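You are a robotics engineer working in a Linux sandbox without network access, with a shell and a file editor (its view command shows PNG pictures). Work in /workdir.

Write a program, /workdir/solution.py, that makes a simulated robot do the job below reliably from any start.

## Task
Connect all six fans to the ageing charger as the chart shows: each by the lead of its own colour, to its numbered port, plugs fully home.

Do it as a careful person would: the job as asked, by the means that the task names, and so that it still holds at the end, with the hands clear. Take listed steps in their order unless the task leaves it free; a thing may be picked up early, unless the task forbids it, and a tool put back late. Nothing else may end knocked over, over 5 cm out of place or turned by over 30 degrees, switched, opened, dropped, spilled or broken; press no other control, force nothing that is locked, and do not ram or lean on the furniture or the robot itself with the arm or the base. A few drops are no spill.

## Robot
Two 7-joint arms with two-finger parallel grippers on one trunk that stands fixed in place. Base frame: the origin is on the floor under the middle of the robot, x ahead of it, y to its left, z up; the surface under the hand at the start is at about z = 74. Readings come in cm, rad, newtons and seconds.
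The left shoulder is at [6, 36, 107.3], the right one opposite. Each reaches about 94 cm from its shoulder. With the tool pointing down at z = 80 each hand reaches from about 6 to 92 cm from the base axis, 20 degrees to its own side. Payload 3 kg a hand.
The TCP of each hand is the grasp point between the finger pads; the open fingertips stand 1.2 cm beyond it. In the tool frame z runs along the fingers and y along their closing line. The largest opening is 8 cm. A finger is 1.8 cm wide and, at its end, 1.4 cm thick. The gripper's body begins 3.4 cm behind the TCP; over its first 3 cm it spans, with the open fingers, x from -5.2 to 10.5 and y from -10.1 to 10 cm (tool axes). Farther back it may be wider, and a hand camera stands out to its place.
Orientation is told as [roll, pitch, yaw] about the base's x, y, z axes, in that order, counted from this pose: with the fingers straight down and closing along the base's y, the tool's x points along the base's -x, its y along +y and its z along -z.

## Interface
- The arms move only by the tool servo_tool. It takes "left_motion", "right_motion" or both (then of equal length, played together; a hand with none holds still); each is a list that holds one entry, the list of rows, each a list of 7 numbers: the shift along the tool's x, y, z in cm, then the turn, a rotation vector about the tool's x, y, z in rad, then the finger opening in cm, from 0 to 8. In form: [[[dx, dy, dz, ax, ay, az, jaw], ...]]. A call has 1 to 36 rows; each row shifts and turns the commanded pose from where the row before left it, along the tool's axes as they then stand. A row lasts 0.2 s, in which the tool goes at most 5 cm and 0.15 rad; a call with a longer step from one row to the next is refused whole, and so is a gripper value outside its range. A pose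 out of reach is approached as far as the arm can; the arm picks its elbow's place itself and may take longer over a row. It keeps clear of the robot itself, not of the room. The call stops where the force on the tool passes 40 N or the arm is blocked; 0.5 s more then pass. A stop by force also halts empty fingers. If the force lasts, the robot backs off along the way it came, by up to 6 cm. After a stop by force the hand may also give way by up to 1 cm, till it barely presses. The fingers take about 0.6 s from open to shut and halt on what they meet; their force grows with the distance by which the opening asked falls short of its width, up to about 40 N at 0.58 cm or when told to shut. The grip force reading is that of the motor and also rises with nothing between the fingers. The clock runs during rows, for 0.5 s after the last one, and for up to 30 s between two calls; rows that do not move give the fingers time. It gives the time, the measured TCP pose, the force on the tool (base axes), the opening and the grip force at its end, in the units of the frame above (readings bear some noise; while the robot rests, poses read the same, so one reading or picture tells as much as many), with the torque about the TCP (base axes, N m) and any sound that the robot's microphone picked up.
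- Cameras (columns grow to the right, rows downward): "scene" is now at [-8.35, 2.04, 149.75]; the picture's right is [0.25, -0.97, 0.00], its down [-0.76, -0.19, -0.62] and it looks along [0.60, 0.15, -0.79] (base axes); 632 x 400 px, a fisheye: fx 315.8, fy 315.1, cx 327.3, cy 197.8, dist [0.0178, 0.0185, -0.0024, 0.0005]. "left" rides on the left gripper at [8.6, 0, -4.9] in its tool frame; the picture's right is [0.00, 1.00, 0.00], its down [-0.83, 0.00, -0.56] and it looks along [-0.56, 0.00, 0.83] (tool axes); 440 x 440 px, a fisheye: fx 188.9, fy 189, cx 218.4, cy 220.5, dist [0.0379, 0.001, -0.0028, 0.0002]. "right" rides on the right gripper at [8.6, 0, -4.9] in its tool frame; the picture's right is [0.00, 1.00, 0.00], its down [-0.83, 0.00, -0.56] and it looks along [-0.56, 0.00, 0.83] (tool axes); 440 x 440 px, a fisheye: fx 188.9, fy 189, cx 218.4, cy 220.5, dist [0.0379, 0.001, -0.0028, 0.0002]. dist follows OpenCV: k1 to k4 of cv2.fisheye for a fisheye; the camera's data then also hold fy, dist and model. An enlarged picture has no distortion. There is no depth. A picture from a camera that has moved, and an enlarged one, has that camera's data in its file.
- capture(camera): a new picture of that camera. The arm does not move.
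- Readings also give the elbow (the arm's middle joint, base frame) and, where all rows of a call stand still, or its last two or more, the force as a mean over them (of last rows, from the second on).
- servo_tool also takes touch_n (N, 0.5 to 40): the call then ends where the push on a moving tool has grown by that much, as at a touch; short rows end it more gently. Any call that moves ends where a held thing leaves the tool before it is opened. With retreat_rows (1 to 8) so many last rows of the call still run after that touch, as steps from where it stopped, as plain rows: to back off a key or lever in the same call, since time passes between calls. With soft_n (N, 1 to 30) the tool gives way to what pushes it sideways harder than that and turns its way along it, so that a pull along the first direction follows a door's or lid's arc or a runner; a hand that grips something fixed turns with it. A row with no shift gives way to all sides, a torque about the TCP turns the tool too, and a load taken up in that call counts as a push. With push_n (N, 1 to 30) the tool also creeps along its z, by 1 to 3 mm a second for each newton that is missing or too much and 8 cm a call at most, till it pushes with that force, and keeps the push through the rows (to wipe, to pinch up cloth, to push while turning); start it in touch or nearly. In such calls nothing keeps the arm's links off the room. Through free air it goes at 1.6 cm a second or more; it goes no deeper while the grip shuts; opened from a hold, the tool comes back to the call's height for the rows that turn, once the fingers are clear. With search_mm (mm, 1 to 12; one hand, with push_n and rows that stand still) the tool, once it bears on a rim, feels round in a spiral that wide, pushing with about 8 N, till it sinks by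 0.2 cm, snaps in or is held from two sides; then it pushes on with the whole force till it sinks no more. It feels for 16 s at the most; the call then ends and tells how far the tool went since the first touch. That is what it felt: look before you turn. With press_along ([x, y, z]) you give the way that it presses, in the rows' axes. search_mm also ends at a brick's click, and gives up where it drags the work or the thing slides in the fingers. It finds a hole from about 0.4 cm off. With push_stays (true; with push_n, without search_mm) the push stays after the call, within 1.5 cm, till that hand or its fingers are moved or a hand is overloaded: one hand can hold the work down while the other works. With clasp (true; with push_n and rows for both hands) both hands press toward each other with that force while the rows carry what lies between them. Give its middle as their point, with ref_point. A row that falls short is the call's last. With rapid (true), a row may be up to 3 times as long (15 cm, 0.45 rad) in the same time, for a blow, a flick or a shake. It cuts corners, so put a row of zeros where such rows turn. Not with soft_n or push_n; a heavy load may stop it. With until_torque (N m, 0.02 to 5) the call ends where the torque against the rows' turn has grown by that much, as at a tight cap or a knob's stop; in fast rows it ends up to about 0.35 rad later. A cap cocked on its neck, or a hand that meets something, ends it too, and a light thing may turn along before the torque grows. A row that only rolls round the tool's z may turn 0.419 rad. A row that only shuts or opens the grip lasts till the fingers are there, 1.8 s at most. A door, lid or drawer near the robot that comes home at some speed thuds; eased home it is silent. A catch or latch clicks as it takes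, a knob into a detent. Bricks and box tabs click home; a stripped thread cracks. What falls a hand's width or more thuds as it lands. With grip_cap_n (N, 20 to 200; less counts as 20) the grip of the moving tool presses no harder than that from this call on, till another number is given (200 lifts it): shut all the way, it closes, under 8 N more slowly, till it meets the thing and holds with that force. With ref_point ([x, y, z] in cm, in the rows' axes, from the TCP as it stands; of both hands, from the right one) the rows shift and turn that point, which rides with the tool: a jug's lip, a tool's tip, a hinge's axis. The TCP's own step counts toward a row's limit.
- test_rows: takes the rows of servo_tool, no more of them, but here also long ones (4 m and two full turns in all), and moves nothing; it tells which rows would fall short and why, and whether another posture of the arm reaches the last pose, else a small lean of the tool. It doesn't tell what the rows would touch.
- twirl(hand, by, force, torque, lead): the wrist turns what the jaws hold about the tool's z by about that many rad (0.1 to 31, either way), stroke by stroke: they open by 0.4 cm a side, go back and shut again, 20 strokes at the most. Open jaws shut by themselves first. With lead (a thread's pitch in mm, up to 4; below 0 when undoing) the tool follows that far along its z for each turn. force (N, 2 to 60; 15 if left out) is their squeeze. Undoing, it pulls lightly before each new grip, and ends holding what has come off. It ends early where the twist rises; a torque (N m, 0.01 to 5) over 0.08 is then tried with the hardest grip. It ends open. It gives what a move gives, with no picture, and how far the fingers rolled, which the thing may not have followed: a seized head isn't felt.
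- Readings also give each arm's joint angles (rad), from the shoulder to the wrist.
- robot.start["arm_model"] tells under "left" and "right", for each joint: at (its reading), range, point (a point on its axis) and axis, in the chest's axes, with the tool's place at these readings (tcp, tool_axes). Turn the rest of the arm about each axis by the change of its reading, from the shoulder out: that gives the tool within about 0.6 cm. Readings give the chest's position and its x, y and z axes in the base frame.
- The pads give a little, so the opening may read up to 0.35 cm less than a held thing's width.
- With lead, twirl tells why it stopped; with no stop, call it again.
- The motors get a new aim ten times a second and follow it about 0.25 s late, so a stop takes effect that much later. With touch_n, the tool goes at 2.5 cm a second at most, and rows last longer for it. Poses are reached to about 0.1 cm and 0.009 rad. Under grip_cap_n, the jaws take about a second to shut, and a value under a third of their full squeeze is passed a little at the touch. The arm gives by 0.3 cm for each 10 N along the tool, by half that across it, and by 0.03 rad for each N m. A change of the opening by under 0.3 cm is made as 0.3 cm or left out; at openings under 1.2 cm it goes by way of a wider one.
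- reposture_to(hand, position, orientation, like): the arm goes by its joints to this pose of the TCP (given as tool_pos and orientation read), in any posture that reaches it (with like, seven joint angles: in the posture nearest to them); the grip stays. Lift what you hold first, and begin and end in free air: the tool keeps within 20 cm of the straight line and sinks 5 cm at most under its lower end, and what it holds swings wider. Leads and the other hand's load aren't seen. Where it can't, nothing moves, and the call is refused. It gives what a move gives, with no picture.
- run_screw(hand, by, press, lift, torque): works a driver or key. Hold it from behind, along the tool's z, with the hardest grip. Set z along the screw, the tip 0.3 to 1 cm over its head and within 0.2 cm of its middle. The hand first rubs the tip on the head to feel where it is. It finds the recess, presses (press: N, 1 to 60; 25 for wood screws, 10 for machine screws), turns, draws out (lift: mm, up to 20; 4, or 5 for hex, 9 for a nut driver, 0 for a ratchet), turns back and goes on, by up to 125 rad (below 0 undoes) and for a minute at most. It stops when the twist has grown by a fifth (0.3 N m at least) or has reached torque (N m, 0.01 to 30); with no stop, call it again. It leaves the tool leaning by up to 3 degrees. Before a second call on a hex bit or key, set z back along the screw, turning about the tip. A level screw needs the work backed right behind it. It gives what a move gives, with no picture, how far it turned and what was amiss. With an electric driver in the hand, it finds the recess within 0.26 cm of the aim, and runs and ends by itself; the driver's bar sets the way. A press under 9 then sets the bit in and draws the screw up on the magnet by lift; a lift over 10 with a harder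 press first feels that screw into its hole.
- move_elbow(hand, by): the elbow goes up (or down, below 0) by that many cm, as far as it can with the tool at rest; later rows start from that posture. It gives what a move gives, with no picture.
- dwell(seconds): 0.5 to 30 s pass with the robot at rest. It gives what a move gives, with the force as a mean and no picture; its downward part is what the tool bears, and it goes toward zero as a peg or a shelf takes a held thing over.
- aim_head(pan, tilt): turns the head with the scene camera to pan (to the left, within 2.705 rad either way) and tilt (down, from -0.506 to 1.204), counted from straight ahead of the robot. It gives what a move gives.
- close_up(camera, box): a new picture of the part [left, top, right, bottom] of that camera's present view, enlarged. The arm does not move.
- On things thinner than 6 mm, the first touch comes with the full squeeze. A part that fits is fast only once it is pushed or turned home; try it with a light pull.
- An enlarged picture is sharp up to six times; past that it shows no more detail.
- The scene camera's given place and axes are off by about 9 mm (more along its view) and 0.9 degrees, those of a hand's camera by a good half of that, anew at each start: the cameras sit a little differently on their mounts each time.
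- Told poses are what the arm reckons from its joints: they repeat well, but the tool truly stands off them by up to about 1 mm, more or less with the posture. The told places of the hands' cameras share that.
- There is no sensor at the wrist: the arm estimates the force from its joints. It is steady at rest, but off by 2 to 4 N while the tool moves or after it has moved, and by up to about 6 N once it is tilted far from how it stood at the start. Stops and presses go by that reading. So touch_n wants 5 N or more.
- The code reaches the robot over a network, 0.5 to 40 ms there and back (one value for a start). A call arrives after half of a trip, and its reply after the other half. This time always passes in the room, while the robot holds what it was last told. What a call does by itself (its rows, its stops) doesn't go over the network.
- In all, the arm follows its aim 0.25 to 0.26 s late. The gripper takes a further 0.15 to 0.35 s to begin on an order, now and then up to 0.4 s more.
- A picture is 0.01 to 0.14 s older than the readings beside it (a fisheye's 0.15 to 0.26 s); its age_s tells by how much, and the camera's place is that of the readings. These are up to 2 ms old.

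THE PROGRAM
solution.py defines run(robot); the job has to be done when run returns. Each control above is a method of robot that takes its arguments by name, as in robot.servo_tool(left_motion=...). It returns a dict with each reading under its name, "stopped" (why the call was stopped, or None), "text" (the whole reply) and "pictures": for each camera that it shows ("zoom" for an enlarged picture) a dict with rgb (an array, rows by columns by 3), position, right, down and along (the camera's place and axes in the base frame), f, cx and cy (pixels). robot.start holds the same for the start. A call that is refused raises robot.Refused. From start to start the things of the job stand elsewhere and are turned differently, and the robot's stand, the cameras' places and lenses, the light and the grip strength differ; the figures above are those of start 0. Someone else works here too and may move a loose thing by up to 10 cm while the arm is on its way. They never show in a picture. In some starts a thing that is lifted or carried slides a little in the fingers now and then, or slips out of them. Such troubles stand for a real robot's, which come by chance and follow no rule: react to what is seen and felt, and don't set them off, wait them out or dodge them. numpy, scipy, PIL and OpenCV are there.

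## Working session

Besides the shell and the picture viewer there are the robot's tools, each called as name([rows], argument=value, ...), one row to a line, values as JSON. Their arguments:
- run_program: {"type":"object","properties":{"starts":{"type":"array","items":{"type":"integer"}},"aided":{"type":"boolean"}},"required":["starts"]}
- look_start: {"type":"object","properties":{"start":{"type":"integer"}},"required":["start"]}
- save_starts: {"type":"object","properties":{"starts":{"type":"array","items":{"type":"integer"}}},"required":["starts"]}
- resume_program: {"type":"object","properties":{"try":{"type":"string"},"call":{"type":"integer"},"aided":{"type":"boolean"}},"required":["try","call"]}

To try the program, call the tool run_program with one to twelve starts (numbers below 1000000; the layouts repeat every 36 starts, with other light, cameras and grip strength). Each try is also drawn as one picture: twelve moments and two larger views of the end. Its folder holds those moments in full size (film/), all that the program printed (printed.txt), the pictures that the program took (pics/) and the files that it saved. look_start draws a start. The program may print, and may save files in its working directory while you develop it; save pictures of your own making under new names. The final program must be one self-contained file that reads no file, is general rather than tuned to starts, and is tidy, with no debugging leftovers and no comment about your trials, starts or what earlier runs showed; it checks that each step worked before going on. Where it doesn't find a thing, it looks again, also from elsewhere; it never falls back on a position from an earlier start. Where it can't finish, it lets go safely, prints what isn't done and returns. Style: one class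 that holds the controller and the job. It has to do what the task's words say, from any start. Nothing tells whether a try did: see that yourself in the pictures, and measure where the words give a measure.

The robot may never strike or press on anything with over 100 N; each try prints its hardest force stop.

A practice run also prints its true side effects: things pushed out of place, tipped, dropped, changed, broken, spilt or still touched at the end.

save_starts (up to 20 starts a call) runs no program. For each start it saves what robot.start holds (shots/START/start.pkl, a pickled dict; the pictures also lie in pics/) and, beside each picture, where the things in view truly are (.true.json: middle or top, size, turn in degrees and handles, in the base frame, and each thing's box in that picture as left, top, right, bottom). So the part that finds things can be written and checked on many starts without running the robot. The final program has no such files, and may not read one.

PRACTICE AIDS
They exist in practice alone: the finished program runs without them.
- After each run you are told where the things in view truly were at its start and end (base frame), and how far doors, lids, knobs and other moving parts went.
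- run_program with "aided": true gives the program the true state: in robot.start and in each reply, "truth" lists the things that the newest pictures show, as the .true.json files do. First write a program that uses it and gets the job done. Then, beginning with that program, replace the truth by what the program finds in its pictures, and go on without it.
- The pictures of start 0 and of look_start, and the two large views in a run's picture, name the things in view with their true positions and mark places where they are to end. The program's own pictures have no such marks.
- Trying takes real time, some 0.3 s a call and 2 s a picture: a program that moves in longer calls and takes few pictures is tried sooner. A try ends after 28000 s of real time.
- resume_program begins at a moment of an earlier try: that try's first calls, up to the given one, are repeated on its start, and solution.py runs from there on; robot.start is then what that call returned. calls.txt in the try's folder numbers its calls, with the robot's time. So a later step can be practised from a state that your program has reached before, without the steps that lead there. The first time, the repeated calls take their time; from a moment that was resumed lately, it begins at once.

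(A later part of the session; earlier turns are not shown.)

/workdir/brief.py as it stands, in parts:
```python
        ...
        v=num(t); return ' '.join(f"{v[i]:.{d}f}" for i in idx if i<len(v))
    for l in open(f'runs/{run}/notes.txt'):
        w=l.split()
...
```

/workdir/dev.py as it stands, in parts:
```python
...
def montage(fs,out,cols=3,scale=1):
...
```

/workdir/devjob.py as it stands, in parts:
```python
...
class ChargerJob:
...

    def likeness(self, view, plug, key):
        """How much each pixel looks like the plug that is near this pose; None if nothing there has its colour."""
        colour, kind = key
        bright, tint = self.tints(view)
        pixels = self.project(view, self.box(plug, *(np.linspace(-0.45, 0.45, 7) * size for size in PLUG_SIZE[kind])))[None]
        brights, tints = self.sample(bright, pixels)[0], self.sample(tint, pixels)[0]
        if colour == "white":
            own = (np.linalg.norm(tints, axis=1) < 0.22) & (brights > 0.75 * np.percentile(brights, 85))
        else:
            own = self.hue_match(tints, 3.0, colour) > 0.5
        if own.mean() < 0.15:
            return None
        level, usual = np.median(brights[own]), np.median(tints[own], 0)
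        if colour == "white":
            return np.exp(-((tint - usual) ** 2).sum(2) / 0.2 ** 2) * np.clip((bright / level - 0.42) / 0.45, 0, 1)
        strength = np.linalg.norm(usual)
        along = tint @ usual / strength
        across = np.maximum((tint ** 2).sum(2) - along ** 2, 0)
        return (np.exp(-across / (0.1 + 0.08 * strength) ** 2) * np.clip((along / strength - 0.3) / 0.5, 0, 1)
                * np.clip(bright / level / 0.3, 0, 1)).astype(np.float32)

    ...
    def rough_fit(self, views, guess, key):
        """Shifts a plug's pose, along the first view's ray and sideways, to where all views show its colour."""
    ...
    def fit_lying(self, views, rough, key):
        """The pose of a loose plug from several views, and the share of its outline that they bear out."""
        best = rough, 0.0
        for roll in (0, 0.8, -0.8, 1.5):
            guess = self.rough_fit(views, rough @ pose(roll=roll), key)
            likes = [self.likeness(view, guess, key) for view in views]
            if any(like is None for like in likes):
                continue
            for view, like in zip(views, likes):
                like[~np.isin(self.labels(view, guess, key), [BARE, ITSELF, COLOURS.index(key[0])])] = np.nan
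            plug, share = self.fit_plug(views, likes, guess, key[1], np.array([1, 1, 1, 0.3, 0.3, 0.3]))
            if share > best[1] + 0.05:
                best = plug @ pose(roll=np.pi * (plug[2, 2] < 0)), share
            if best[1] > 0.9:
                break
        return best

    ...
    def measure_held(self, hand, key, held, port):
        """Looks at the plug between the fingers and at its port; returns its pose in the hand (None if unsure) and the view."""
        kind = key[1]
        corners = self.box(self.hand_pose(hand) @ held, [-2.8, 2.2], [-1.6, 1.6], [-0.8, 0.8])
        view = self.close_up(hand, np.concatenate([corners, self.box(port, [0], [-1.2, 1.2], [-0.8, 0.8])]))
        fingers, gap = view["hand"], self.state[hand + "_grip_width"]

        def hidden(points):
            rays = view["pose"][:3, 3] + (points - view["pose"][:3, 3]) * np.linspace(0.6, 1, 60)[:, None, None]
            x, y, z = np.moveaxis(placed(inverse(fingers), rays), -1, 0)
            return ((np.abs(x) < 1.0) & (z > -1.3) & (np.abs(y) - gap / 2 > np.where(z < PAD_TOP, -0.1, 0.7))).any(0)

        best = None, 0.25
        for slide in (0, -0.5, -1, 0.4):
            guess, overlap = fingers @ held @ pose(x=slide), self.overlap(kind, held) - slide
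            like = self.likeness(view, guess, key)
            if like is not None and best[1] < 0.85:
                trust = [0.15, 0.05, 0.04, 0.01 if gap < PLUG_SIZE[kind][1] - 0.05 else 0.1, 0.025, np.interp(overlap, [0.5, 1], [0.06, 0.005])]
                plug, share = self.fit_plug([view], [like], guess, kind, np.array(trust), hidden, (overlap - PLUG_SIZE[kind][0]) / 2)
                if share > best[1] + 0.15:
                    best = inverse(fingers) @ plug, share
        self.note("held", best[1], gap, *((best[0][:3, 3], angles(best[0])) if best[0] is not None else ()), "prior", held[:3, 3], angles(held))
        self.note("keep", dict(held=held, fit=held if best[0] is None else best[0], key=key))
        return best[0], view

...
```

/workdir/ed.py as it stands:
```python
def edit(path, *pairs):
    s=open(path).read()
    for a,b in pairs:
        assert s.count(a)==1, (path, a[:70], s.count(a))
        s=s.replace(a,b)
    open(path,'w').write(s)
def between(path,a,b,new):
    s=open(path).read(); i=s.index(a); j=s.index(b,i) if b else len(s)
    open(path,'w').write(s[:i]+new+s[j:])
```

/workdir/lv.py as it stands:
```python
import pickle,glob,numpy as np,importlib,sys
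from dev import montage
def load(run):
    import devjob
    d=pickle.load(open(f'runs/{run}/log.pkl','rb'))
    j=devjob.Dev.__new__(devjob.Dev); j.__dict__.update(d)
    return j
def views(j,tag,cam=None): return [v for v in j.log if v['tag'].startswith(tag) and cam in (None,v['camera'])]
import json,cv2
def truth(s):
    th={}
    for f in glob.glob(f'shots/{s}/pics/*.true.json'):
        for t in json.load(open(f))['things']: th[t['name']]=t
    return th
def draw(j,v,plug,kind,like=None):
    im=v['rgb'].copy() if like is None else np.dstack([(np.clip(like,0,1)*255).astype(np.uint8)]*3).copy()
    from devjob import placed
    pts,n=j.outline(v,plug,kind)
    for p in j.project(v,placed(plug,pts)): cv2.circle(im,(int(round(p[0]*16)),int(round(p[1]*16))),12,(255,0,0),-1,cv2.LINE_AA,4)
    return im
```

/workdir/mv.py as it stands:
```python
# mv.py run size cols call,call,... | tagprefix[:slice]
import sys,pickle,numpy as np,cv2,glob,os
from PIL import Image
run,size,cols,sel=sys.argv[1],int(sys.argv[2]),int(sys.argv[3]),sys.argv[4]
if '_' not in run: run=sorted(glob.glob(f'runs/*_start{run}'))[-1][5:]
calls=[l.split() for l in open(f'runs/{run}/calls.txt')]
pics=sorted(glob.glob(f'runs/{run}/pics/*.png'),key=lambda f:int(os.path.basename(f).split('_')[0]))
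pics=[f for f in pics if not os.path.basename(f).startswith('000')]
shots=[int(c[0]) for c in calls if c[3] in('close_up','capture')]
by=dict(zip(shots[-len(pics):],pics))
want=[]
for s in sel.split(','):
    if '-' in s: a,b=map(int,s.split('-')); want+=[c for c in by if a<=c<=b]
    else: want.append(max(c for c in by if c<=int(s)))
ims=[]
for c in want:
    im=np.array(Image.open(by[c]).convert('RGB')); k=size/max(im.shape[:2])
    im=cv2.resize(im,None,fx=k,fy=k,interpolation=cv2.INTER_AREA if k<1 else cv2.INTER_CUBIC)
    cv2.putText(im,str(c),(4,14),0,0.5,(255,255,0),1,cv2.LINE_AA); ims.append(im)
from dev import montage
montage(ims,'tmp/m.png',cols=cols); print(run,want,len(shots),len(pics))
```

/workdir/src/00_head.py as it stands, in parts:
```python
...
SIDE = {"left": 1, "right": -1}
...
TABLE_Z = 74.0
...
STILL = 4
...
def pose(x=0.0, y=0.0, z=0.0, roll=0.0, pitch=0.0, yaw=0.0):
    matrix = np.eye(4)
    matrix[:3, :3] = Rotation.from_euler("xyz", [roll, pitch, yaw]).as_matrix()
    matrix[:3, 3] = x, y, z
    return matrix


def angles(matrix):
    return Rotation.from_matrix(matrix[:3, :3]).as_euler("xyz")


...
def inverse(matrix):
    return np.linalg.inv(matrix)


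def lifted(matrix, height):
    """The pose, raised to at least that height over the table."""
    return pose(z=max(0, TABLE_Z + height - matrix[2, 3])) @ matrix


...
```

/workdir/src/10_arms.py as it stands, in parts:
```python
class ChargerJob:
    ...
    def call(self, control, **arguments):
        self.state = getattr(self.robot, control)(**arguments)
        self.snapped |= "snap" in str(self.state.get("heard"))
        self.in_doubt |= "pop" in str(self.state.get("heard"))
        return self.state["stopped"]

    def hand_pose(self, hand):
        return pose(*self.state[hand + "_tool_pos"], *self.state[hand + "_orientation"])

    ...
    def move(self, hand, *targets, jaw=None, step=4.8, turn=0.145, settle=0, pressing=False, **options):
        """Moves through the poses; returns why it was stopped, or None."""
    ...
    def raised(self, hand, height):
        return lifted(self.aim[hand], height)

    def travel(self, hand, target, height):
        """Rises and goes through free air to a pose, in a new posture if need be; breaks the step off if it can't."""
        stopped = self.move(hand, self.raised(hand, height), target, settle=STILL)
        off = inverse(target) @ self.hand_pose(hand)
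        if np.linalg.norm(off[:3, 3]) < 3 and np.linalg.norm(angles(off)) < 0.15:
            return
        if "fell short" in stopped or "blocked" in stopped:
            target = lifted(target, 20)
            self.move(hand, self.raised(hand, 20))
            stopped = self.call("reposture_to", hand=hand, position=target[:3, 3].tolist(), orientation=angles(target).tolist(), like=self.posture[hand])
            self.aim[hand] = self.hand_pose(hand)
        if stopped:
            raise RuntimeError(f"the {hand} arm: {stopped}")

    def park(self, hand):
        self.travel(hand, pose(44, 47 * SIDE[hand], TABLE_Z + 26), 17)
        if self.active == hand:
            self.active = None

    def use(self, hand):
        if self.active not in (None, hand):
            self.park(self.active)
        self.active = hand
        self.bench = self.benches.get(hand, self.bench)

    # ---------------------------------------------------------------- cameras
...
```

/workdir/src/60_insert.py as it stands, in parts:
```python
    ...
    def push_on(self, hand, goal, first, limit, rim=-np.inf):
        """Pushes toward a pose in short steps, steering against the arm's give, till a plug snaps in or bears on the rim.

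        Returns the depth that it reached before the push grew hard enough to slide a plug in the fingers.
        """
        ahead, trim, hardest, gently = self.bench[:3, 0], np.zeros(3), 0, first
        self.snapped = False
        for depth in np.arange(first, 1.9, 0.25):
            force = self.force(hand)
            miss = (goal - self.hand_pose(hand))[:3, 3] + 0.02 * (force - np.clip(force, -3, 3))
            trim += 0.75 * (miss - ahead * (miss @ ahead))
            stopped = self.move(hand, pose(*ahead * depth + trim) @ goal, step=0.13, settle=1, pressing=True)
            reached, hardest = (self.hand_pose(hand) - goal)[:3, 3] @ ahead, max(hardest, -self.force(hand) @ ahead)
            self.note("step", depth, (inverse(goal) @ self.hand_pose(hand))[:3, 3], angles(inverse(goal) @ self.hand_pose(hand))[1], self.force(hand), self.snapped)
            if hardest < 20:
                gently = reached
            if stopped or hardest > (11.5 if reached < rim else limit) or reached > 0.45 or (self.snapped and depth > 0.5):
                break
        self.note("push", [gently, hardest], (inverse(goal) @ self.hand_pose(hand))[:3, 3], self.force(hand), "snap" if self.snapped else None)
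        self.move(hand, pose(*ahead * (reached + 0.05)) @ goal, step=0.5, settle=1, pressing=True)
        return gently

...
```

```bash
cd /workdir; awk '{c=substr($2,2)+0} (c>=335&&c<=362)||(c>=455&&c<=476)' runs/037_start41/notes.txt | cut -c1-190; python3 mv.py 037_start41 260 5 335-364,455-478
```

```text
413 #336 held 1.0 1.51 [ 1.789  0.039 -0.883] [-0.002 -0.013 -0.007] prior [ 1.756  0.002 -0.898] [-0.    -0.001  0.002]
413 #336 mouth [ 0.   -0.03  0.02]
416 #338 step -0.9 [-1.421  0.022  0.   ] 0.003 [-3.   0.  -0.7] False
417 #339 step -0.65 [-1.161  0.03   0.013] 0.003 [-2.4  0.6  0. ] False
418 #340 step -0.4 [-0.821  0.038  0.018] 0.003 [-2.7  1.3 -0.4] False
419 #341 step -0.15 [-0.691  0.047  0.029] 0.001 [-4.8  1.9  2.6] False
420 #342 step 0.1 [-0.591  0.026  0.011] 0.001 [-7.7  1.3  3.3] False
421 #343 step 0.35 [-0.4    0.004 -0.037] 0.003 [-10.6   1.2   4. ] False
423 #344 step 0.6 [-0.35   0.014 -0.026] 0.006 [-14.5   0.8   4.8] False
424 #345 step 0.85 [-0.329  0.054 -0.116] 0.01 [-18.6  -0.1   4.5] False
425 #346 step 1.1 [-0.299  0.053 -0.116] 0.015 [-23.1   1.7   4.2] False
426 #347 step 1.35 [-0.159  0.072 -0.074] 0.018 [-28.4   0.6   4.5] False
426 #347 push [np.float64(-0.3305498442811017), np.float64(28.39968582750302)] [-0.159  0.072 -0.074] [-28.4   0.6   4.5] None
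432 #352 pressing ('blue', 'wide')
434 #353 step -0.25 [-0.738  0.028 -0.036] 0.0 [-2.7 -1.1 -0.4] False
435 #354 step 0.0 [-0.468  0.048  0.004] 0.0 [-2.3 -0.5 -1.2] False
436 #355 step 0.25 [-0.268 -0.052 -0.036] 0.0 [-1.2  2.7  0. ] False
438 #356 step 0.5 [0.032 0.048 0.074] 0.0 [-1.6  1.   0.1] False
439 #357 step 0.75 [ 0.272  0.008 -0.026] 0.0 [-0.8  1.1  0.3] False
440 #358 step 1.0 [ 0.482 -0.032 -0.026] 0.0 [-0.1  0.1  0.8] False
440 #358 push [np.float64(0.4822106677337635), np.float64(2.7005686554917276)] [ 0.482 -0.032 -0.026] [-0.1  0.1  0.8] None
564 #455 took 1.51 [ 1.893  0.005 -0.839]
564 #455 unhook -0.536
570 #459 held 1.0 1.51 [ 1.895  0.034 -0.827] [-0.004 -0.015 -0.011] prior [ 1.893  0.005 -0.839] [ 0.    -0.001  0.005]
570 #459 mouth [ 0.   -0.01  0.03]
573 #461 step -0.9 [-1.488  0.054 -0.083] -0.003 [-0.7  1.2 -0.9] False
574 #462 step -0.65 [-1.249  0.051 -0.059] -0.003 [0.4 0.2 0.1] False
575 #463 step -0.4 [-1.042 -0.071  0.054] -0.003 [-1.   0.8  0. ] False
577 #464 step -0.15 [-0.789  0.006 -0.042] -0.001 [-1.4  1.2  1.6] False
578 #465 step 0.1 [-0.659  0.024 -0.04 ] -0.001 [-3.   0.7  0. ] False
579 #466 step 0.35 [-0.489  0.042 -0.018] 0.001 [-8.2  0.4  1.9] False
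580 #467 step 0.6 [-0.42   0.011 -0.017] 0.003 [-12.5   1.    2.9] False
581 #468 step 0.85 [-0.329  0.04  -0.026] 0.006 [-17.4   1.1   3.4] False
582 #469 step 1.1 [-0.149  0.038 -0.043] 0.008 [-19.6   1.3   2.3] False
583 #470 step 1.35 [-0.129  0.048 -0.003] 0.01 [-23.4   2.9   3.5] False
584 #471 step 1.6 [-0.029  0.067 -0.002] 0.013 [-29.2   4.5   5.3] True
584 #471 push [np.float64(-0.14991036506471436), np.float64(29.197668297502467)] [-0.029  0.067 -0.002] [-29.2   4.5   5.3] snap
587 #473 heard pop
590 #476 pads [0. 0.]
037_start41 [336, 363, 459, 476] 178 178
```

View /workdir/tmp/m.png

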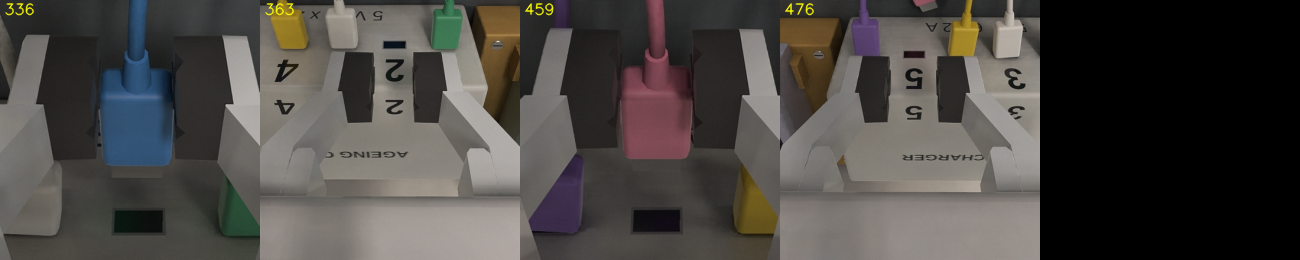

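```bash
cd /workdir; for r in 41 48 46 43; do echo == $r; grep -E " down | stopped |fell short|inspect" runs/037_start$r/notes.txt | awk '/inspect/{h=$6; next} /down/{gsub(/[\[\]]/," "); printf "%s %s(%.2f %.2f %.2f) ", $2, substr(h,1,1), $4,$5,$6; next} {printf "<%s %s %s> ", $2,$3,$(NF-1)}'; echo; done
```

```text
== 41
#40 r(-0.02 0.04 0.08) #68 r(-0.01 -0.01 0.06) #95 r(0.04 -0.08 0.03) #122 r(0.03 -0.06 0.03) #150 r(0.14 0.03 0.04) #178 r(0.17 -0.07 0.01) #205 r(0.20 0.01 0.00) #232 r(0.28 0.01 0.05) #266 r(0.34 0.01 0.06) #301 r(0.42 0.01 0.07) #331 r(0.49 -0.02 -0.01) #403 r(0.51 0.07 0.08) #423 r(0.58 -0.04 0.11) #454 r(0.55 -0.03 0.16) #516 r(0.70 -0.02 0.18) #539 r(0.68 0.02 0.18) <#559 stopped touch> #559 r(0.69 0.01 0.18) #576 r(0.05 -0.01 0.12) #595 r(0.09 -0.05 0.04) 
== 48
#40 r(-0.03 -0.04 0.01) #67 r(0.05 -0.08 0.06) #94 r(0.13 -0.10 0.02) #122 r(0.24 -0.05 0.09) #150 r(0.17 -0.02 0.05) #179 l(-0.03 0.05 0.01) #206 l(-0.04 0.06 -0.01) #233 l(0.05 0.08 -0.04) #266 l(0.03 0.06 -0.07) #304 l(0.07 0.04 -0.08) #323 l(0.09 0.09 -0.13) #358 l(0.07 0.13 -0.09) #410 r(0.20 -0.01 0.14) <#462 fell 0.1> <= self.call("reposture_to", orientation=angles(target).tolist(),> <= super().call(control, super().call(control,> <#476 fell 0.> <= self.call("reposture_to", orientation=angles(target).tolist(),> <= super().call(control, super().call(control,> <#490 fell 1.9> <= self.call("reposture_to", orientation=angles(target).tolist(),> <= super().call(control, super().call(control,> <#504 fell 1.5> <= self.call("reposture_to", orientation=angles(target).tolist(),> <= super().call(control, super().call(control,> #534 r(-0.04 -0.11 0.05) #553 r(-0.09 -0.07 0.04) #588 r(-0.03 -0.10 0.12) #607 r(-0.08 -0.08 0.09) 
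== 46
#42 r(-0.03 -0.07 0.06) #69 r(0.04 -0.02 0.03) #96 r(0.10 -0.04 0.03) #124 r(0.18 -0.01 0.02) #155 l(-0.07 -0.03 -0.06) #174 l(-0.03 0.01 -0.10) #201 l(-0.13 -0.01 -0.13) #228 l(-0.06 -0.01 -0.13) #256 l(-0.08 0.03 -0.11) <#294 stopped touch> #294 l(-0.11 -0.01 -0.18) #318 l(0.02 0.01 0.07) #355 r(0.49 -0.10 0.03) #380 r(0.48 -0.07 0.05) #415 r(0.32 -0.05 0.07) #452 r(0.58 -0.05 0.21) #488 r(0.27 -0.02 0.02) #514 r(0.36 0.01 0.07) #548 r(0.32 -0.02 -0.00) #567 r(0.30 0.02 0.01) 
== 43
#40 r(-0.04 -0.06 -0.09) <#71 stopped touch> #71 r(-0.05 -0.10 -0.01) #89 r(0.02 -0.04 0.00) #108 r(-0.05 -0.06 0.01) #135 r(0.06 -0.03 -0.08) #164 l(-0.09 -0.01 -0.03) #191 l(-0.10 0.04 0.04) #218 l(-0.03 0.08 -0.02) #251 l(-0.01 0.12 -0.12) #279 l(-0.02 0.20 -0.07) #317 r(0.04 -0.05 -0.06) #344 r(0.05 -0.05 -0.07) #378 r(0.17 0.07 -0.22) #414 r(0.03 0.05 -0.08) 
```

```bash
cd /workdir; awk '{c=substr($2,2)+0} (c>=627&&c<=733)' runs/037_start41/notes.txt | grep -v pads | cut -c1-150 | grep -E "seat|push|pressing|#70[0-9]|#71" | sed 's/np.float64//g' | tail -42; python3 mv.py 037_start48 330 4 392-440
```

```text
790 #627 seat ('purple', 'wide') 1.0 [-0.041 -0.034  0.02 ] [ 0.056 -0.048  0.113]
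790 #627 seat ('pink', 'wide') 1.0 [ 0.077  0.013 -0.04 ] [-0.005  0.01   0.002]
790 #627 seat ('yellow', 'wide') 1.0 [-0.054  0.037  0.034] [-0.042  0.015 -0.141]
794 #631 seat ('pink', 'narrow') 1.0 [ 0.037  0.116 -0.002] [ 0.    -0.002 -0.007]
794 #631 seat ('white', 'narrow') 1.0 [-0.198  0.016 -0.05 ] [-0.042 -0.004 -0.041]
794 #631 seat ('purple', 'narrow') 1.0 [-0.222  0.003  0.023] [ 0.036 -0.072 -0.016]
801 #635 pressing ('green', 'wide')
806 #639 push [(0.023767765977996184), (12.50082598828623)] [ 0.024 -0.022 -0.046] [-12.5  -1.6   1.1] None
816 #648 pressing ('white', 'wide')
822 #653 push [(0.0506898987214669), (18.999738813955123)] [0.051 0.028 0.004] [-19.    0.5   3.3] None
832 #662 pressing ('purple', 'wide')
837 #666 push [(0.02604982857594223), (14.000360228450148)] [ 0.026  0.058 -0.086] [-14.   -0.7   3.2] None
847 #675 pressing ('yellow', 'wide')
852 #679 push [(0.00910700297693719), (15.400515227521353)] [ 0.009 -0.032 -0.076] [-15.4  -1.    1.1] None
866 #689 seat ('blue', 'narrow') 1.0 [ 0.063  0.038 -0.026] [ 0.035 -0.034 -0.015]
866 #689 seat ('green', 'narrow') 1.0 [-0.034 -0.012 -0.067] [-0.045 -0.001 -0.008]
866 #689 seat ('yellow', 'narrow') 1.0 [ 0.035  0.095 -0.113] [ 0.011  0.02  -0.002]
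874 #694 seat ('green', 'wide') 1.0 [ 0.09   0.002 -0.048] [-0.001 -0.036 -0.001]
874 #694 seat ('blue', 'wide') 1.0 [-0.056 -0.028 -0.08 ] [-0.012  0.022 -0.001]
874 #694 seat ('white', 'wide') 1.0 [-0.117 -0.027 -0.051] [ 0.048 -0.098  0.124]
879 #698 seat ('purple', 'wide') 1.0 [0.048 0.043 0.033] [ 0.07  -0.059  0.005]
879 #698 seat ('pink', 'wide') 1.0 [ 0.083  0.011 -0.031] [-0.003  0.014  0.004]
879 #698 seat ('yellow', 'wide') 1.0 [ 0.039 -0.019  0.017] [-0.054 -0.031 -0.035]
884 #702 seat ('pink', 'narrow') 1.0 [ 0.046  0.124 -0.001] [-0.003 -0.004 -0.006]
884 #702 seat ('white', 'narrow') 1.0 [-0.197  0.029 -0.041] [-0.019 -0.001 -0.049]
884 #702 seat ('purple', 'narrow') 1.0 [-0.226 -0.     0.045] [ 0.019 -0.045 -0.009]
890 #706 pressing ('white', 'wide')
892 #707 step -0.25 [-0.739  0.098 -0.146] 0.002 [-12.3  -1.5  -1.1] False
892 #707 push [(-0.739273785425937), (12.300774286250919)] [-0.739  0.098 -0.146] [-12.3  -1.5  -1.1] None
905 #717 seat ('blue', 'narrow') 1.0 [ 0.071  0.041 -0.005] [ 0.021 -0.028 -0.011]
905 #717 seat ('green', 'narrow') 1.0 [-0.034 -0.    -0.047] [-0.041 -0.007 -0.004]
905 #717 seat ('yellow', 'narrow') 1.0 [ 0.045  0.096 -0.104] [-0.024  0.023 -0.004]
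914 #722 seat ('green', 'wide') 1.0 [ 0.075 -0.008 -0.059] [ 0.006 -0.045 -0.005]
914 #722 seat ('blue', 'wide') 1.0 [-0.071 -0.035 -0.092] [-0.017  0.015 -0.001]
914 #722 seat ('white', 'wide') 1.0 [ 0.07   0.011 -0.054] [ 0.047 -0.053  0.008]
918 #726 seat ('purple', 'wide') 1.0 [ 0.087  0.012 -0.098] [-0.019 -0.042  0.001]
918 #726 seat ('pink', 'wide') 1.0 [ 0.105  0.013 -0.085] [-0.018  0.011  0.002]
918 #726 seat ('yellow', 'wide') 1.0 [ 0.021 -0.014 -0.067] [-0.055 -0.091 -0.016]
923 #730 seat ('pink', 'narrow') 1.0 [0.016 0.14  0.05 ] [ 0.005  0.011 -0.013]
923 #730 seat ('white', 'narrow') 1.0 [-0.22   0.025  0.009] [-0.045  0.004 -0.05 ]
923 #730 seat ('purple', 'narrow') 1.0 [-0.247 -0.039  0.102] [ 0.013 -0.053 -0.016]
037_start48 [392, 394, 396, 398, 419, 422, 424, 426, 428, 431, 433, 435, 437, 439] 168 168
```

View /workdir/tmp/m.png

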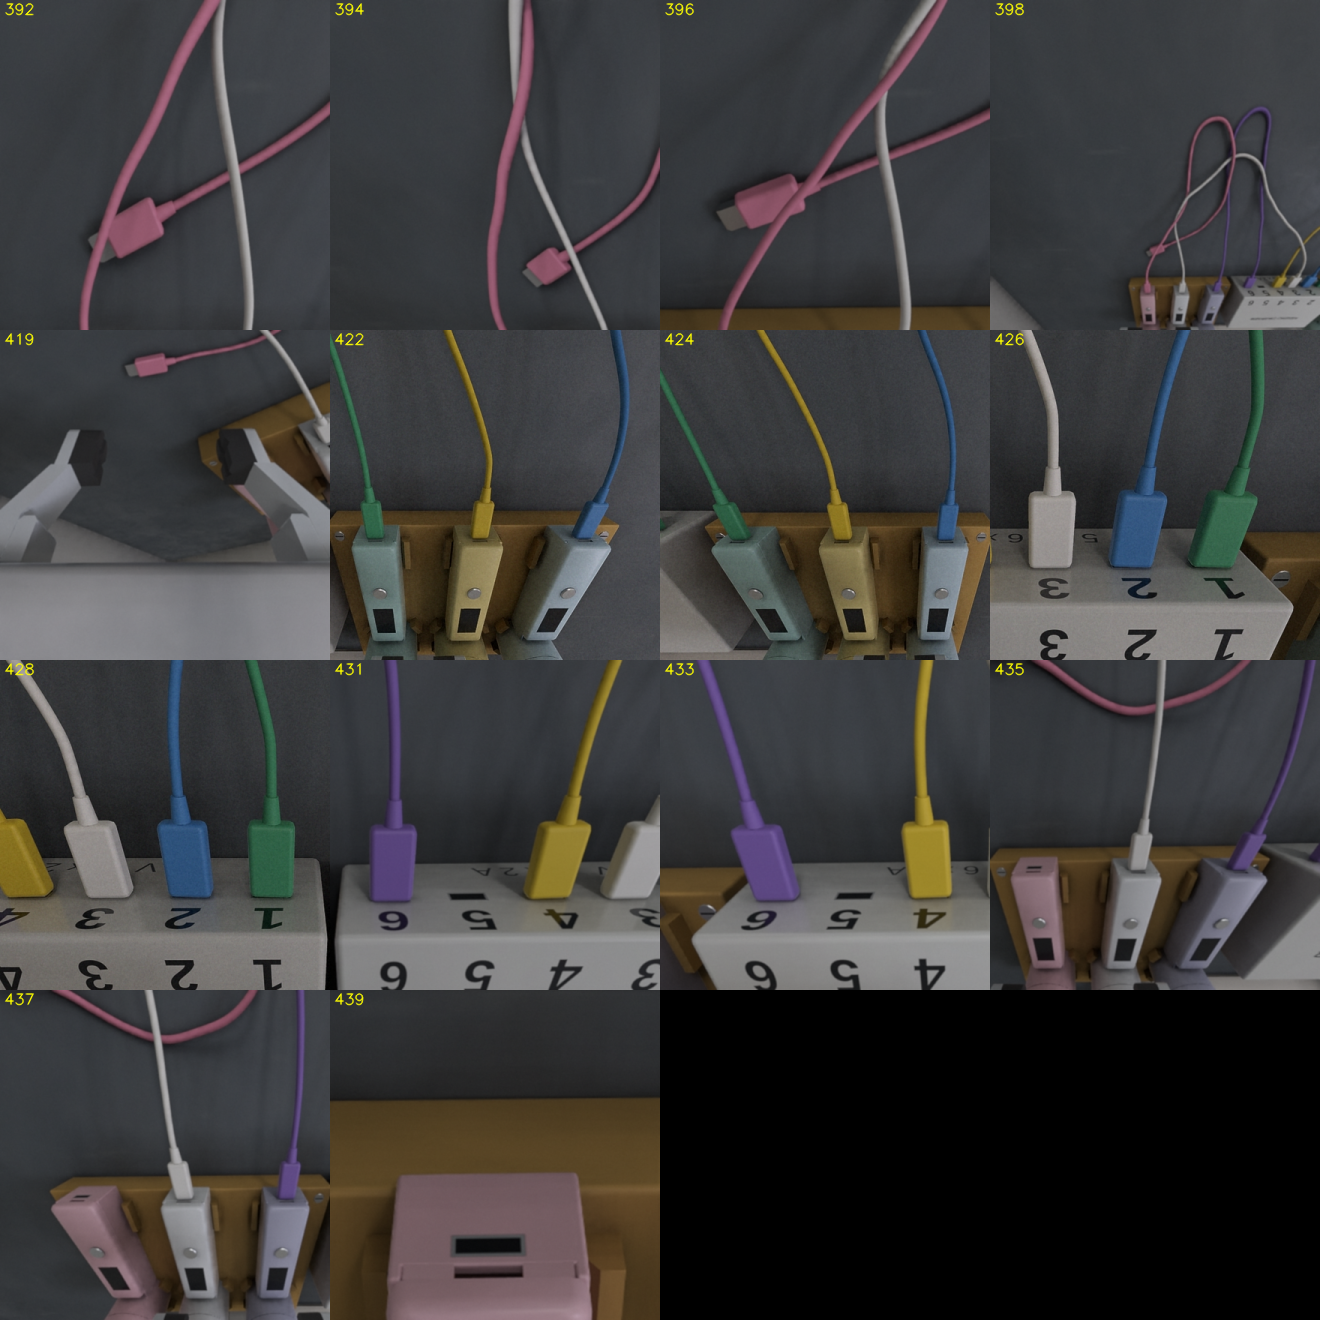

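```bash
cd /workdir; python3 - <<'E'
from ed import *
between('src/10_arms.py','    def travel','    def use','''    def travel(self, hand, target, height):
        """Rises and goes through free air to a pose, in a new posture if need be; returns whether it got near."""
        def near():
            off = inverse(target) @ self.hand_pose(hand)
            return np.linalg.norm(off[:3, 3]) < 8 and np.linalg.norm(angles(off)) < 0.3

        stopped = self.move(hand, self.raised(hand, height), target, settle=STILL)
        if stopped and "limit" in stopped:
            raise RuntimeError(f"the {hand} hand met something")
        if not near():
            target = lifted(target, 20)
            self.move(hand, self.raised(hand, 20))
            with contextlib.suppress(self.robot.Refused):
                self.call("reposture_to", hand=hand, position=target[:3, 3].tolist(), orientation=angles(target).tolist(), like=self.posture[hand])
                self.aim[hand] = self.hand_pose(hand)
        self.aim[hand] = pose(*(self.hand_pose(hand) - self.aim[hand])[:3, 3] / 2) @ self.aim[hand]
        return near()

    def park(self, hand):
        if not self.travel(hand, pose(44, 47 * SIDE[hand], TABLE_Z + 26), 17):
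            raise RuntimeError(f"the {hand} arm can't make way")
        if self.active == hand:
            self.active = None

''')
edit('src/60_insert.py',('(reached + 0.05)','(reached + 0.15)'))
E
grep -h "stopped" runs/0[23]*/notes.txt | awk '{$1="";$2="";print}' | sed 's/row [0-9]*//' | cut -c1-120 | sort | uniq -c | sort -rn | head; grep -rh -m1 "limit" runs/032_start46/printed.txt runs/024*/printed.txt | head -3; python3 brief.py 037_start{46,38,40,43,44,51} | cut -c1-330 | grep -v '^ *$' | grep -v " seat "
```

```text
     39   stopped stopped in  ( touch 7
     33   stopped stopped in  touch 7
     33   stopped stopped in  touch 27
     30   stopped stopped in  ( LIMIT None
     14   stopped stopped in  ( right hand): the arm was blocked; the commanded pose is now the measured one None
      6   stopped stopped in  ( touch 6
      5   stopped stopped in  LIMIT None
      4   super().call(control, **arguments)
      4   stopped stopped in  ( LIMIT 7
      4   self.call("reposture_to", hand=hand, position=target[:3, 3].tolist(), orientation=angles(target).tolist(), like=self.p
## 037_start46
#141 blue N L s1.00 @-4.1 25.5 0.4 rpy 0.0 -0.0 -0.4 | g 2.1 -1.8 0.1 INDIRECT anchor -22 34 18 w1.08 | lay -8.8 31.6 -0.2
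#272 green W L s1.00 @-4.6 4.7 0.4 rpy -0.0 0.0 0.9 | g 4.5 -3.0 0.1 INDIRECT skew-0.8 anchor -20 -4 17 entry 0.0 0.0 [#294 stop row 5 ( touch 7] down 0.12 0.01 0.84
#298 green W L s1.00 @-4.6 4.7 0.4 rpy 0.0 0.0 0.9 | g 5.0 -5.0 0.1 INDIRECT skew-0.6 anchor -20 -4 18 entry 1.0 1.0 w0.22 | lay -13.6 6.5 0.9
#327 green W R s0.99 @-7.5 10.1 0.7 rpy 0.0 0.3 1.4 | g 3.2 -0.5 0.5 INDIRECT skew-0.9 anchor -18 -2 16 entry 0.0 0.0 w2.85 | lay -11.7 12.6 1.1
#471 pink W R s0.91 @-3.8 -30.6 0.5 rpy -0.1 -0.0 -0.0 | g 0.0 -1.8 0.1 entry 0.0 -0.5 w0.47 | lay -5.6 -30.5 -0.0
#497 pink W R s0.91 @-3.0 -30.2 0.5 rpy 0.0 0.0 -0.5 | g 4.3 -5.0 0.1 INDIRECT anchor -21 -22 18 entry 0.5 -1.5 w0.25 | lay -12.5 -28.6 -0.5
#523 pink W R s0.96 @-5.4 -31.2 0.6 rpy -0.0 0.1 -0.9 | g 3.2 -0.5 0.3 INDIRECT skew0.9 anchor -20 -18 18 entry 0.0 0.0 w1.49 | lay -12.0 -34.8 -1.1
#556 pink W R s0.90 @-11.5 -35.5 0.5 rpy 0.0 0.1 -1.3 | g 0.0 -1.8 0.3 w1.49 | h s1.00 1.82 -0.92 rpy 0.01 -0.01 0.01 | p -0.20 -0.20 20N ok 
## 037_start38
#29 white N R s1.00 @-9.9 -20.0 0.4 rpy 0.1 -0.0 -0.4 | g 0.0 -0.8 0.1 w1.10 | h s0.25 0.90 -0.91 rpy 0.00 -0.00 0.00 | lay -10.7 -19.7 -0.4
#271 green W L s0.74 @-8.6 4.4 0.5 rpy -0.1 -0.0 -0.6 | g 0.0 -1.8 0.1 entry 0.5 -1.5 w1.52 unhook-4.5 | h s1.00 1.75 -0.88 rpy -0.00 0.01 0.00 | p -0.27 -0.22 27N FAIL [press grew 0.09 snap]
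#316 white W R s0.87 @-5.7 -17.3 0.6 rpy 0.0 0.1 -0.5 | g 0.1 -1.8 0.5 entry 0.0 0.0 w0.46 | lay -9.3 -16.6 -0.5
#345 white W R s1.00 @-6.9 -17.4 0.5 rpy 0.0 0.1 -0.7 | g 2.4 -0.5 0.3 INDIRECT skew0.3 anchor -24 -12 18 w1.52 | lay -9.5 -16.6 -0.3
#437 pink W R s1.00 @-11.3 -24.9 0.4 rpy 0.1 0.0 -0.3 | g 0.0 -1.8 0.1 w1.52 | h s1.00 1.81 -0.84 rpy 0.00 -0.01 -0.01 | p 0.10 0.10 16N ok 
## 037_start40
#311 blue W L s0.88 @-5.2 24.5 0.5 rpy -0.0 0.1 0.4 | g 2.5 -1.2 0.3 INDIRECT skew-0.3 anchor -16 20 10 entry 0.0 0.0 w1.52 | lay -10.5 29.6 0.9
#341 blue W L s1.00 @-9.5 30.9 0.6 rpy 0.0 0.2 1.3 | g 2.5 -1.2 0.5 INDIRECT skew-0.3 anchor -26 25 18 entry 0.5 0.0 w1.52 | lay -12.0 34.8 0.6
#399 pink W R s1.00 @-8.7 -27.6 0.4 rpy 0.1 0.0 0.4 | g 0.0 -1.8 0.1 entry -0.0 0.0 w1.52 | h s0.97 1.79 -0.92 rpy 0.00 -0.00 0.01 | p -0.36 -0.21 25N FAIL [press pinw 0.13 snap] [press grew 0.05] [press whiw 0.09]
## 037_start43
#56 white N R s0.88 @-14.3 -14.2 0.4 rpy 0.0 0.0 0.3 | g 1.9 -1.2 0.4 entry 0.0 -0.0 [#71 stop row 4 ( touch 7] down 0.05 -0.01 0.37
#76 white N R s0.89 @-14.3 -14.1 0.5 rpy 0.0 0.0 0.3 | g 3.5 0.2 0.2 INDIRECT skew0.8 anchor -32 -18 18 w1.13 | lay -14.3 -20.3 -0.1
#268 white W L s0.90 @-14.2 -11.0 0.4 rpy -0.0 0.0 0.3 | g 1.8 -1.8 0.1 down -0.02 -0.02 0.18 w1.49 | h s0.96 1.77 -1.04 rpy -0.00 0.00 0.01 | p 0.05 0.05 15N ok
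#297 blue W L s0.76 @-5.3 28.2 0.4 rpy 0.2 0.0 3.0 | g  INDIRECT
#396 pink W R s0.83 @-7.7 -20.8 0.4 rpy 0.1 0.0 -0.7 | g 0.9 -1.8 0.1 skew0.1 entry 0.0 -2.0 w1.57 unhook-4.5 | h s0.97 1.90 -0.84 rpy -0.00 -0.03 -0.17 | p 0.05 0.05 15N ok [press whiw 0.04] [press grew 0.05] [press purw 0.04]
## 037_start44
#355 pink W R s0.95 @-5.5 -29.0 0.5 rpy 0.0 0.0 -0.3 | g 0.0 -1.8 0.1 entry -2.0 1.5 w1.51 unhook-4.5 | h s1.00 1.93 -0.89 rpy -0.01 -0.01 -0.06 | p -0.09 -0.09 15N ok [press bluw 0.05] [press purw -0.72]
## 037_start51
#221 blue W L s1.00 @-15.2 19.5 0.5 rpy 0.1 0.0 -0.1 | g 4.0 0.9 0.4 INDIRECT anchor -28 30 18 entry 0.0 0.0 w1.48 | lay -19.2 7.2 -1.2
#248 yellow N L s0.91 @-4.2 15.8 0.3 rpy 0.0 -0.0 -0.8 | g 4.5 -4.0 0.1 INDIRECT skew0.6 anchor -18 28 18 w0.20 unhook-4.5 | lay -12.4 6.8 -0.8
#306 blue W L s0.98 @-19.5 8.1 0.5 rpy -0.0 0.1 -1.3 | g 2.1 0.2 0.2 INDIRECT anchor -23 22 14 w1.52 | lay -22.2 6.6 -1.2
#427 pink W R s0.77 @-6.1 -28.5 0.4 rpy -0.1 0.0 2.9 | g  INDIRECT
#435 pink W R s0.89 @-6.2 -28.5 0.4 rpy 0.0 0.0 -0.3 | g 0.0 -1.8 0.1 entry -0.5 1.5 w1.52 unhook-4.5 | h s1.00 1.81 -0.89 rpy -0.00 -0.05 -0.03 | p -0.01 -0.01 15N ok [press purw 0.01] [press yelw 0.05]
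```

```bash
cd /workdir; grep -h " held " runs/02[6-9]*/notes.txt runs/037*/notes.txt | awk '{print int($4*10)/10}' | sort | uniq -c | tr '\n' ' '; echo; cat > tmp/h3.py <<'E'
from lv import *
from devjob import *
import sys,os,re
ims=[]
for run in sorted(os.path.basename(r) for r in glob.glob('runs/02[7-9]_*')+glob.glob('runs/03[7-9]_*')+glob.glob('runs/04*_*')):
    low={int(l.split()[1][1:]):float(l.split()[3]) for l in open(f'runs/{run}/notes.txt') if len(l.split())>3 and l.split()[2]=='held' and float(l.split()[3])<0.7}
    if not low: continue
    j=load(run)
    for v in j.log:
        if v['call'] in low and 'held' in v:
            im=draw(j,v,v['hand']@v['fit'],v['key'][1])
            k=320/max(im.shape[:2]); im=cv2.resize(im,None,fx=k,fy=k,interpolation=cv2.INTER_AREA)
            cv2.putText(im,f"{run[:3]}/{run[9:]} {v['call']} {low[v['call']]:.2f}",(4,14),0,0.45,(255,255,0),1,cv2.LINE_AA); ims.append(im)
print(len(ims)); montage(ims[-12:],'tmp/m.png',cols=4)
E
PYTHONPATH=$PYTHONPATH:. python3 tmp/h3.py
```

```text
      2 0       2 0.2       1 0.3       4 0.4       4 0.5       5 0.6       8 0.7      18 0.8      68 0.9     259 1 
16
```

View /workdir/tmp/m.png

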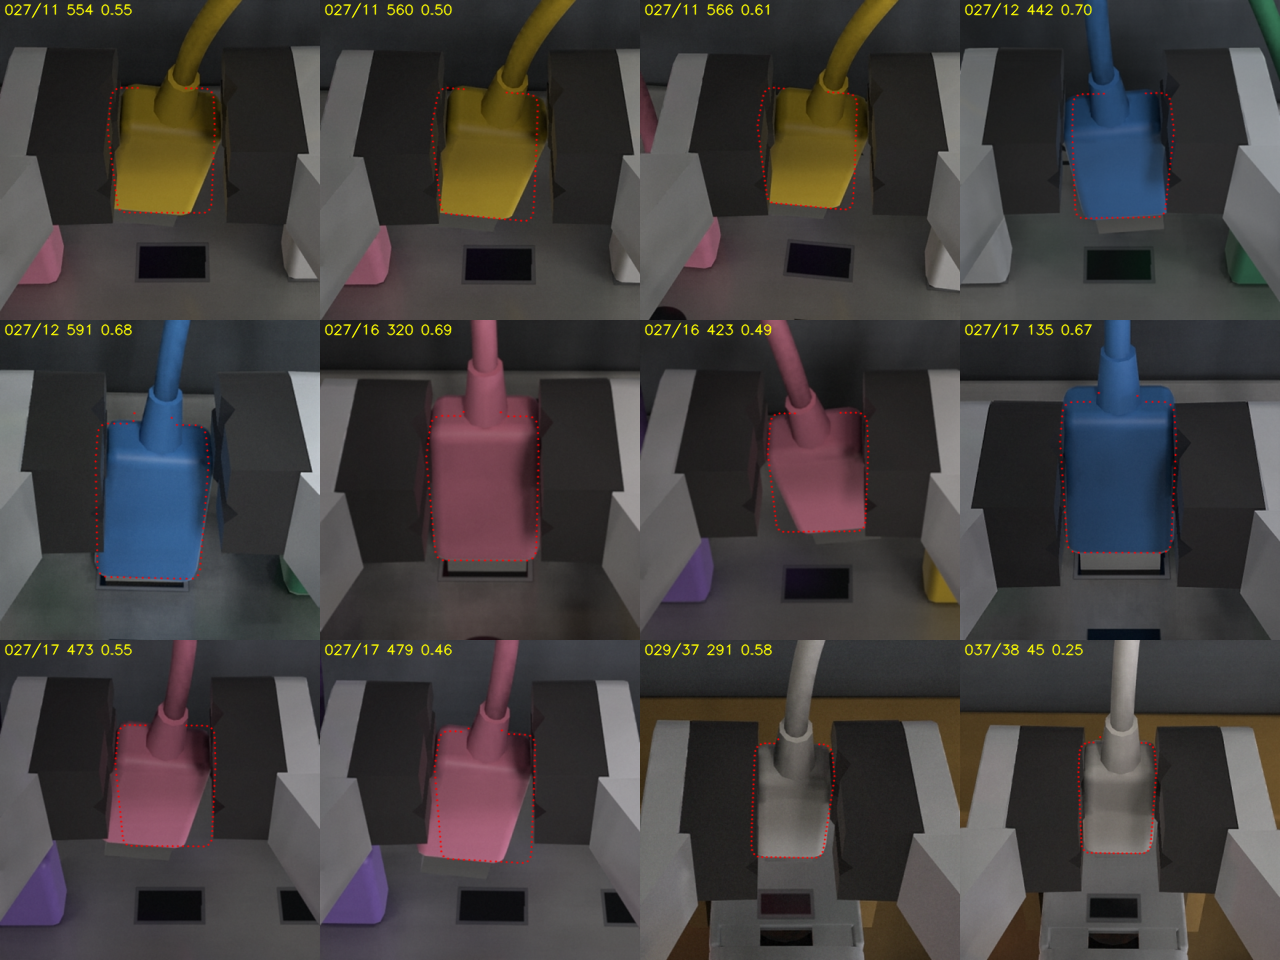

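```bash
cd /workdir; python3 - <<'E'
from ed import *
edit('src/40_fit.py',('def likeness(self, view, plug, key):','def likeness(self, view, plug, key, ground=0.42):'),
('np.clip((bright / level - 0.42) / 0.45, 0, 1)','np.clip((bright / level - ground) / (0.87 - ground), 0, 1)'),
('''        for roll in (0, 0.8, -0.8, 1.5):
            guess = self.rough_fit(views, rough @ pose(roll=roll), key)''','''        for roll, yaw in ((0, 0), (0, np.pi), (0.8, 0), (-0.8, 0), (1.5, 0), (1.5, np.pi)):
            guess = self.rough_fit(views, rough @ pose(roll=roll, yaw=yaw), key)'''))
edit('src/60_insert.py',('like = self.likeness(view, guess, key)','like = self.likeness(view, guess, key, GROUND)'))
E
./build.sh t3.py; cat > tmp/h4.py <<'E'
from lv import *
import devjob
from devjob import *
import sys,os,re
for run in sorted(os.path.basename(r) for r in glob.glob('runs/02[89]_*')+glob.glob('runs/03[7-9]_*')):
    j=load(run); out=[]
    for v in j.log:
        if 'held' in v and v['key'][0]=='white':
            hand=v['camera']; j.close_up=lambda *a:v; j.hand_pose=lambda h:v['hand']; j.state={hand+'_grip_width':v['width']}
            r=[]
            for g in (0.42,0.3,0.2):
                devjob.GROUND=g; got=[]
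                j.note=lambda *a:got.append(a)
                h,_=j.measure_held(hand,v['key'],v['held'],np.eye(4))
                r.append((got[0][1],h))
            out.append(v['key'][1][0]+' '+'/'.join(f'{s:.2f}' for s,_ in r)+' dz '+'/'.join('--' if h is None else f"{(h-v['held'])[2,3]:.2f}" for _,h in r))
    print(run,' | '.join(out))
E
PYTHONPATH=$PYTHONPATH:. python3 tmp/h4.py
```

```text
028_start11 n 0.84/0.74/0.58 dz 0.05/0.06/0.05 | w 1.00/1.00/1.00 dz 0.02/0.02/0.02
028_start14 n 1.00/1.00/1.00 dz 0.03/0.03/0.03 | w 0.93/1.00/1.00 dz 0.05/0.05/0.05
028_start16 n 0.83/0.83/0.83 dz 0.01/0.01/0.01 | w 1.00/1.00/0.91 dz 0.13/0.13/0.12 | w 0.94/0.97/1.00 dz 0.01/0.02/0.02
028_start17 n 0.95/0.95/0.95 dz 0.02/0.02/0.02 | w 0.93/0.89/0.89 dz 0.04/0.05/0.05
029_start36 n 1.00/1.00/1.00 dz 0.03/0.03/0.03 | w 0.97/1.00/1.00 dz 0.02/0.02/0.02
029_start37 w 0.93/1.00/1.00 dz 0.07/0.07/0.07 | n 0.58/0.60/0.25 dz 0.02/-0.01/--
029_start39 n 1.00/1.00/1.00 dz -0.01/-0.01/-0.01 | w 0.97/1.00/1.00 dz 0.02/0.02/0.02
029_start46 n 0.90/0.80/0.80 dz 0.02/0.02/0.02 | w 1.00/1.00/1.00 dz 0.00/0.00/0.01 | w 1.00/1.00/1.00 dz -0.06/-0.06/-0.06 | w 0.97/1.00/1.00 dz 0.00/0.00/0.00 | w 0.94/0.97/0.97 dz -0.00/0.00/0.00
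029_start48 n 1.00/0.83/0.78 dz 0.03/0.03/0.03 | w 0.93/1.00/1.00 dz 0.02/0.02/0.02
029_start49 n 0.95/0.95/0.95 dz 0.03/0.03/0.03 | w 0.97/1.00/1.00 dz 0.02/0.02/0.02
037_start38 n 0.25/0.25/0.25 dz --/--/-- | n 0.75/0.83/0.58 dz -0.04/-0.01/-0.01 | w 0.97/1.00/1.00 dz 0.01/0.01/0.01
037_start40 n 0.90/0.90/0.90 dz 0.02/0.02/0.02 | w 0.91/0.97/0.97 dz 0.02/0.02/0.02
037_start41 n 1.00/1.00/1.00 dz 0.03/0.03/0.03 | w 1.00/1.00/1.00 dz 0.03/0.03/0.03
037_start43 n 0.84/0.84/0.84 dz 0.04/0.04/0.04 | w 0.96/1.00/1.00 dz 0.01/0.01/0.01
037_start44 n 0.90/0.90/0.90 dz 0.03/0.03/0.03 | w 0.97/1.00/1.00 dz 0.03/0.03/0.03
037_start46 n 0.80/0.85/0.70 dz 0.01/0.02/0.02 | w 0.97/0.97/0.97 dz 0.00/0.00/0.00
037_start48 n 1.00/1.00/1.00 dz 0.01/0.01/0.01 | w 0.89/1.00/1.00 dz 0.02/0.02/0.02
037_start51 n 0.89/0.83/0.89 dz 0.02/0.02/0.06 | w 0.91/1.00/1.00 dz 0.06/0.07/0.07
```

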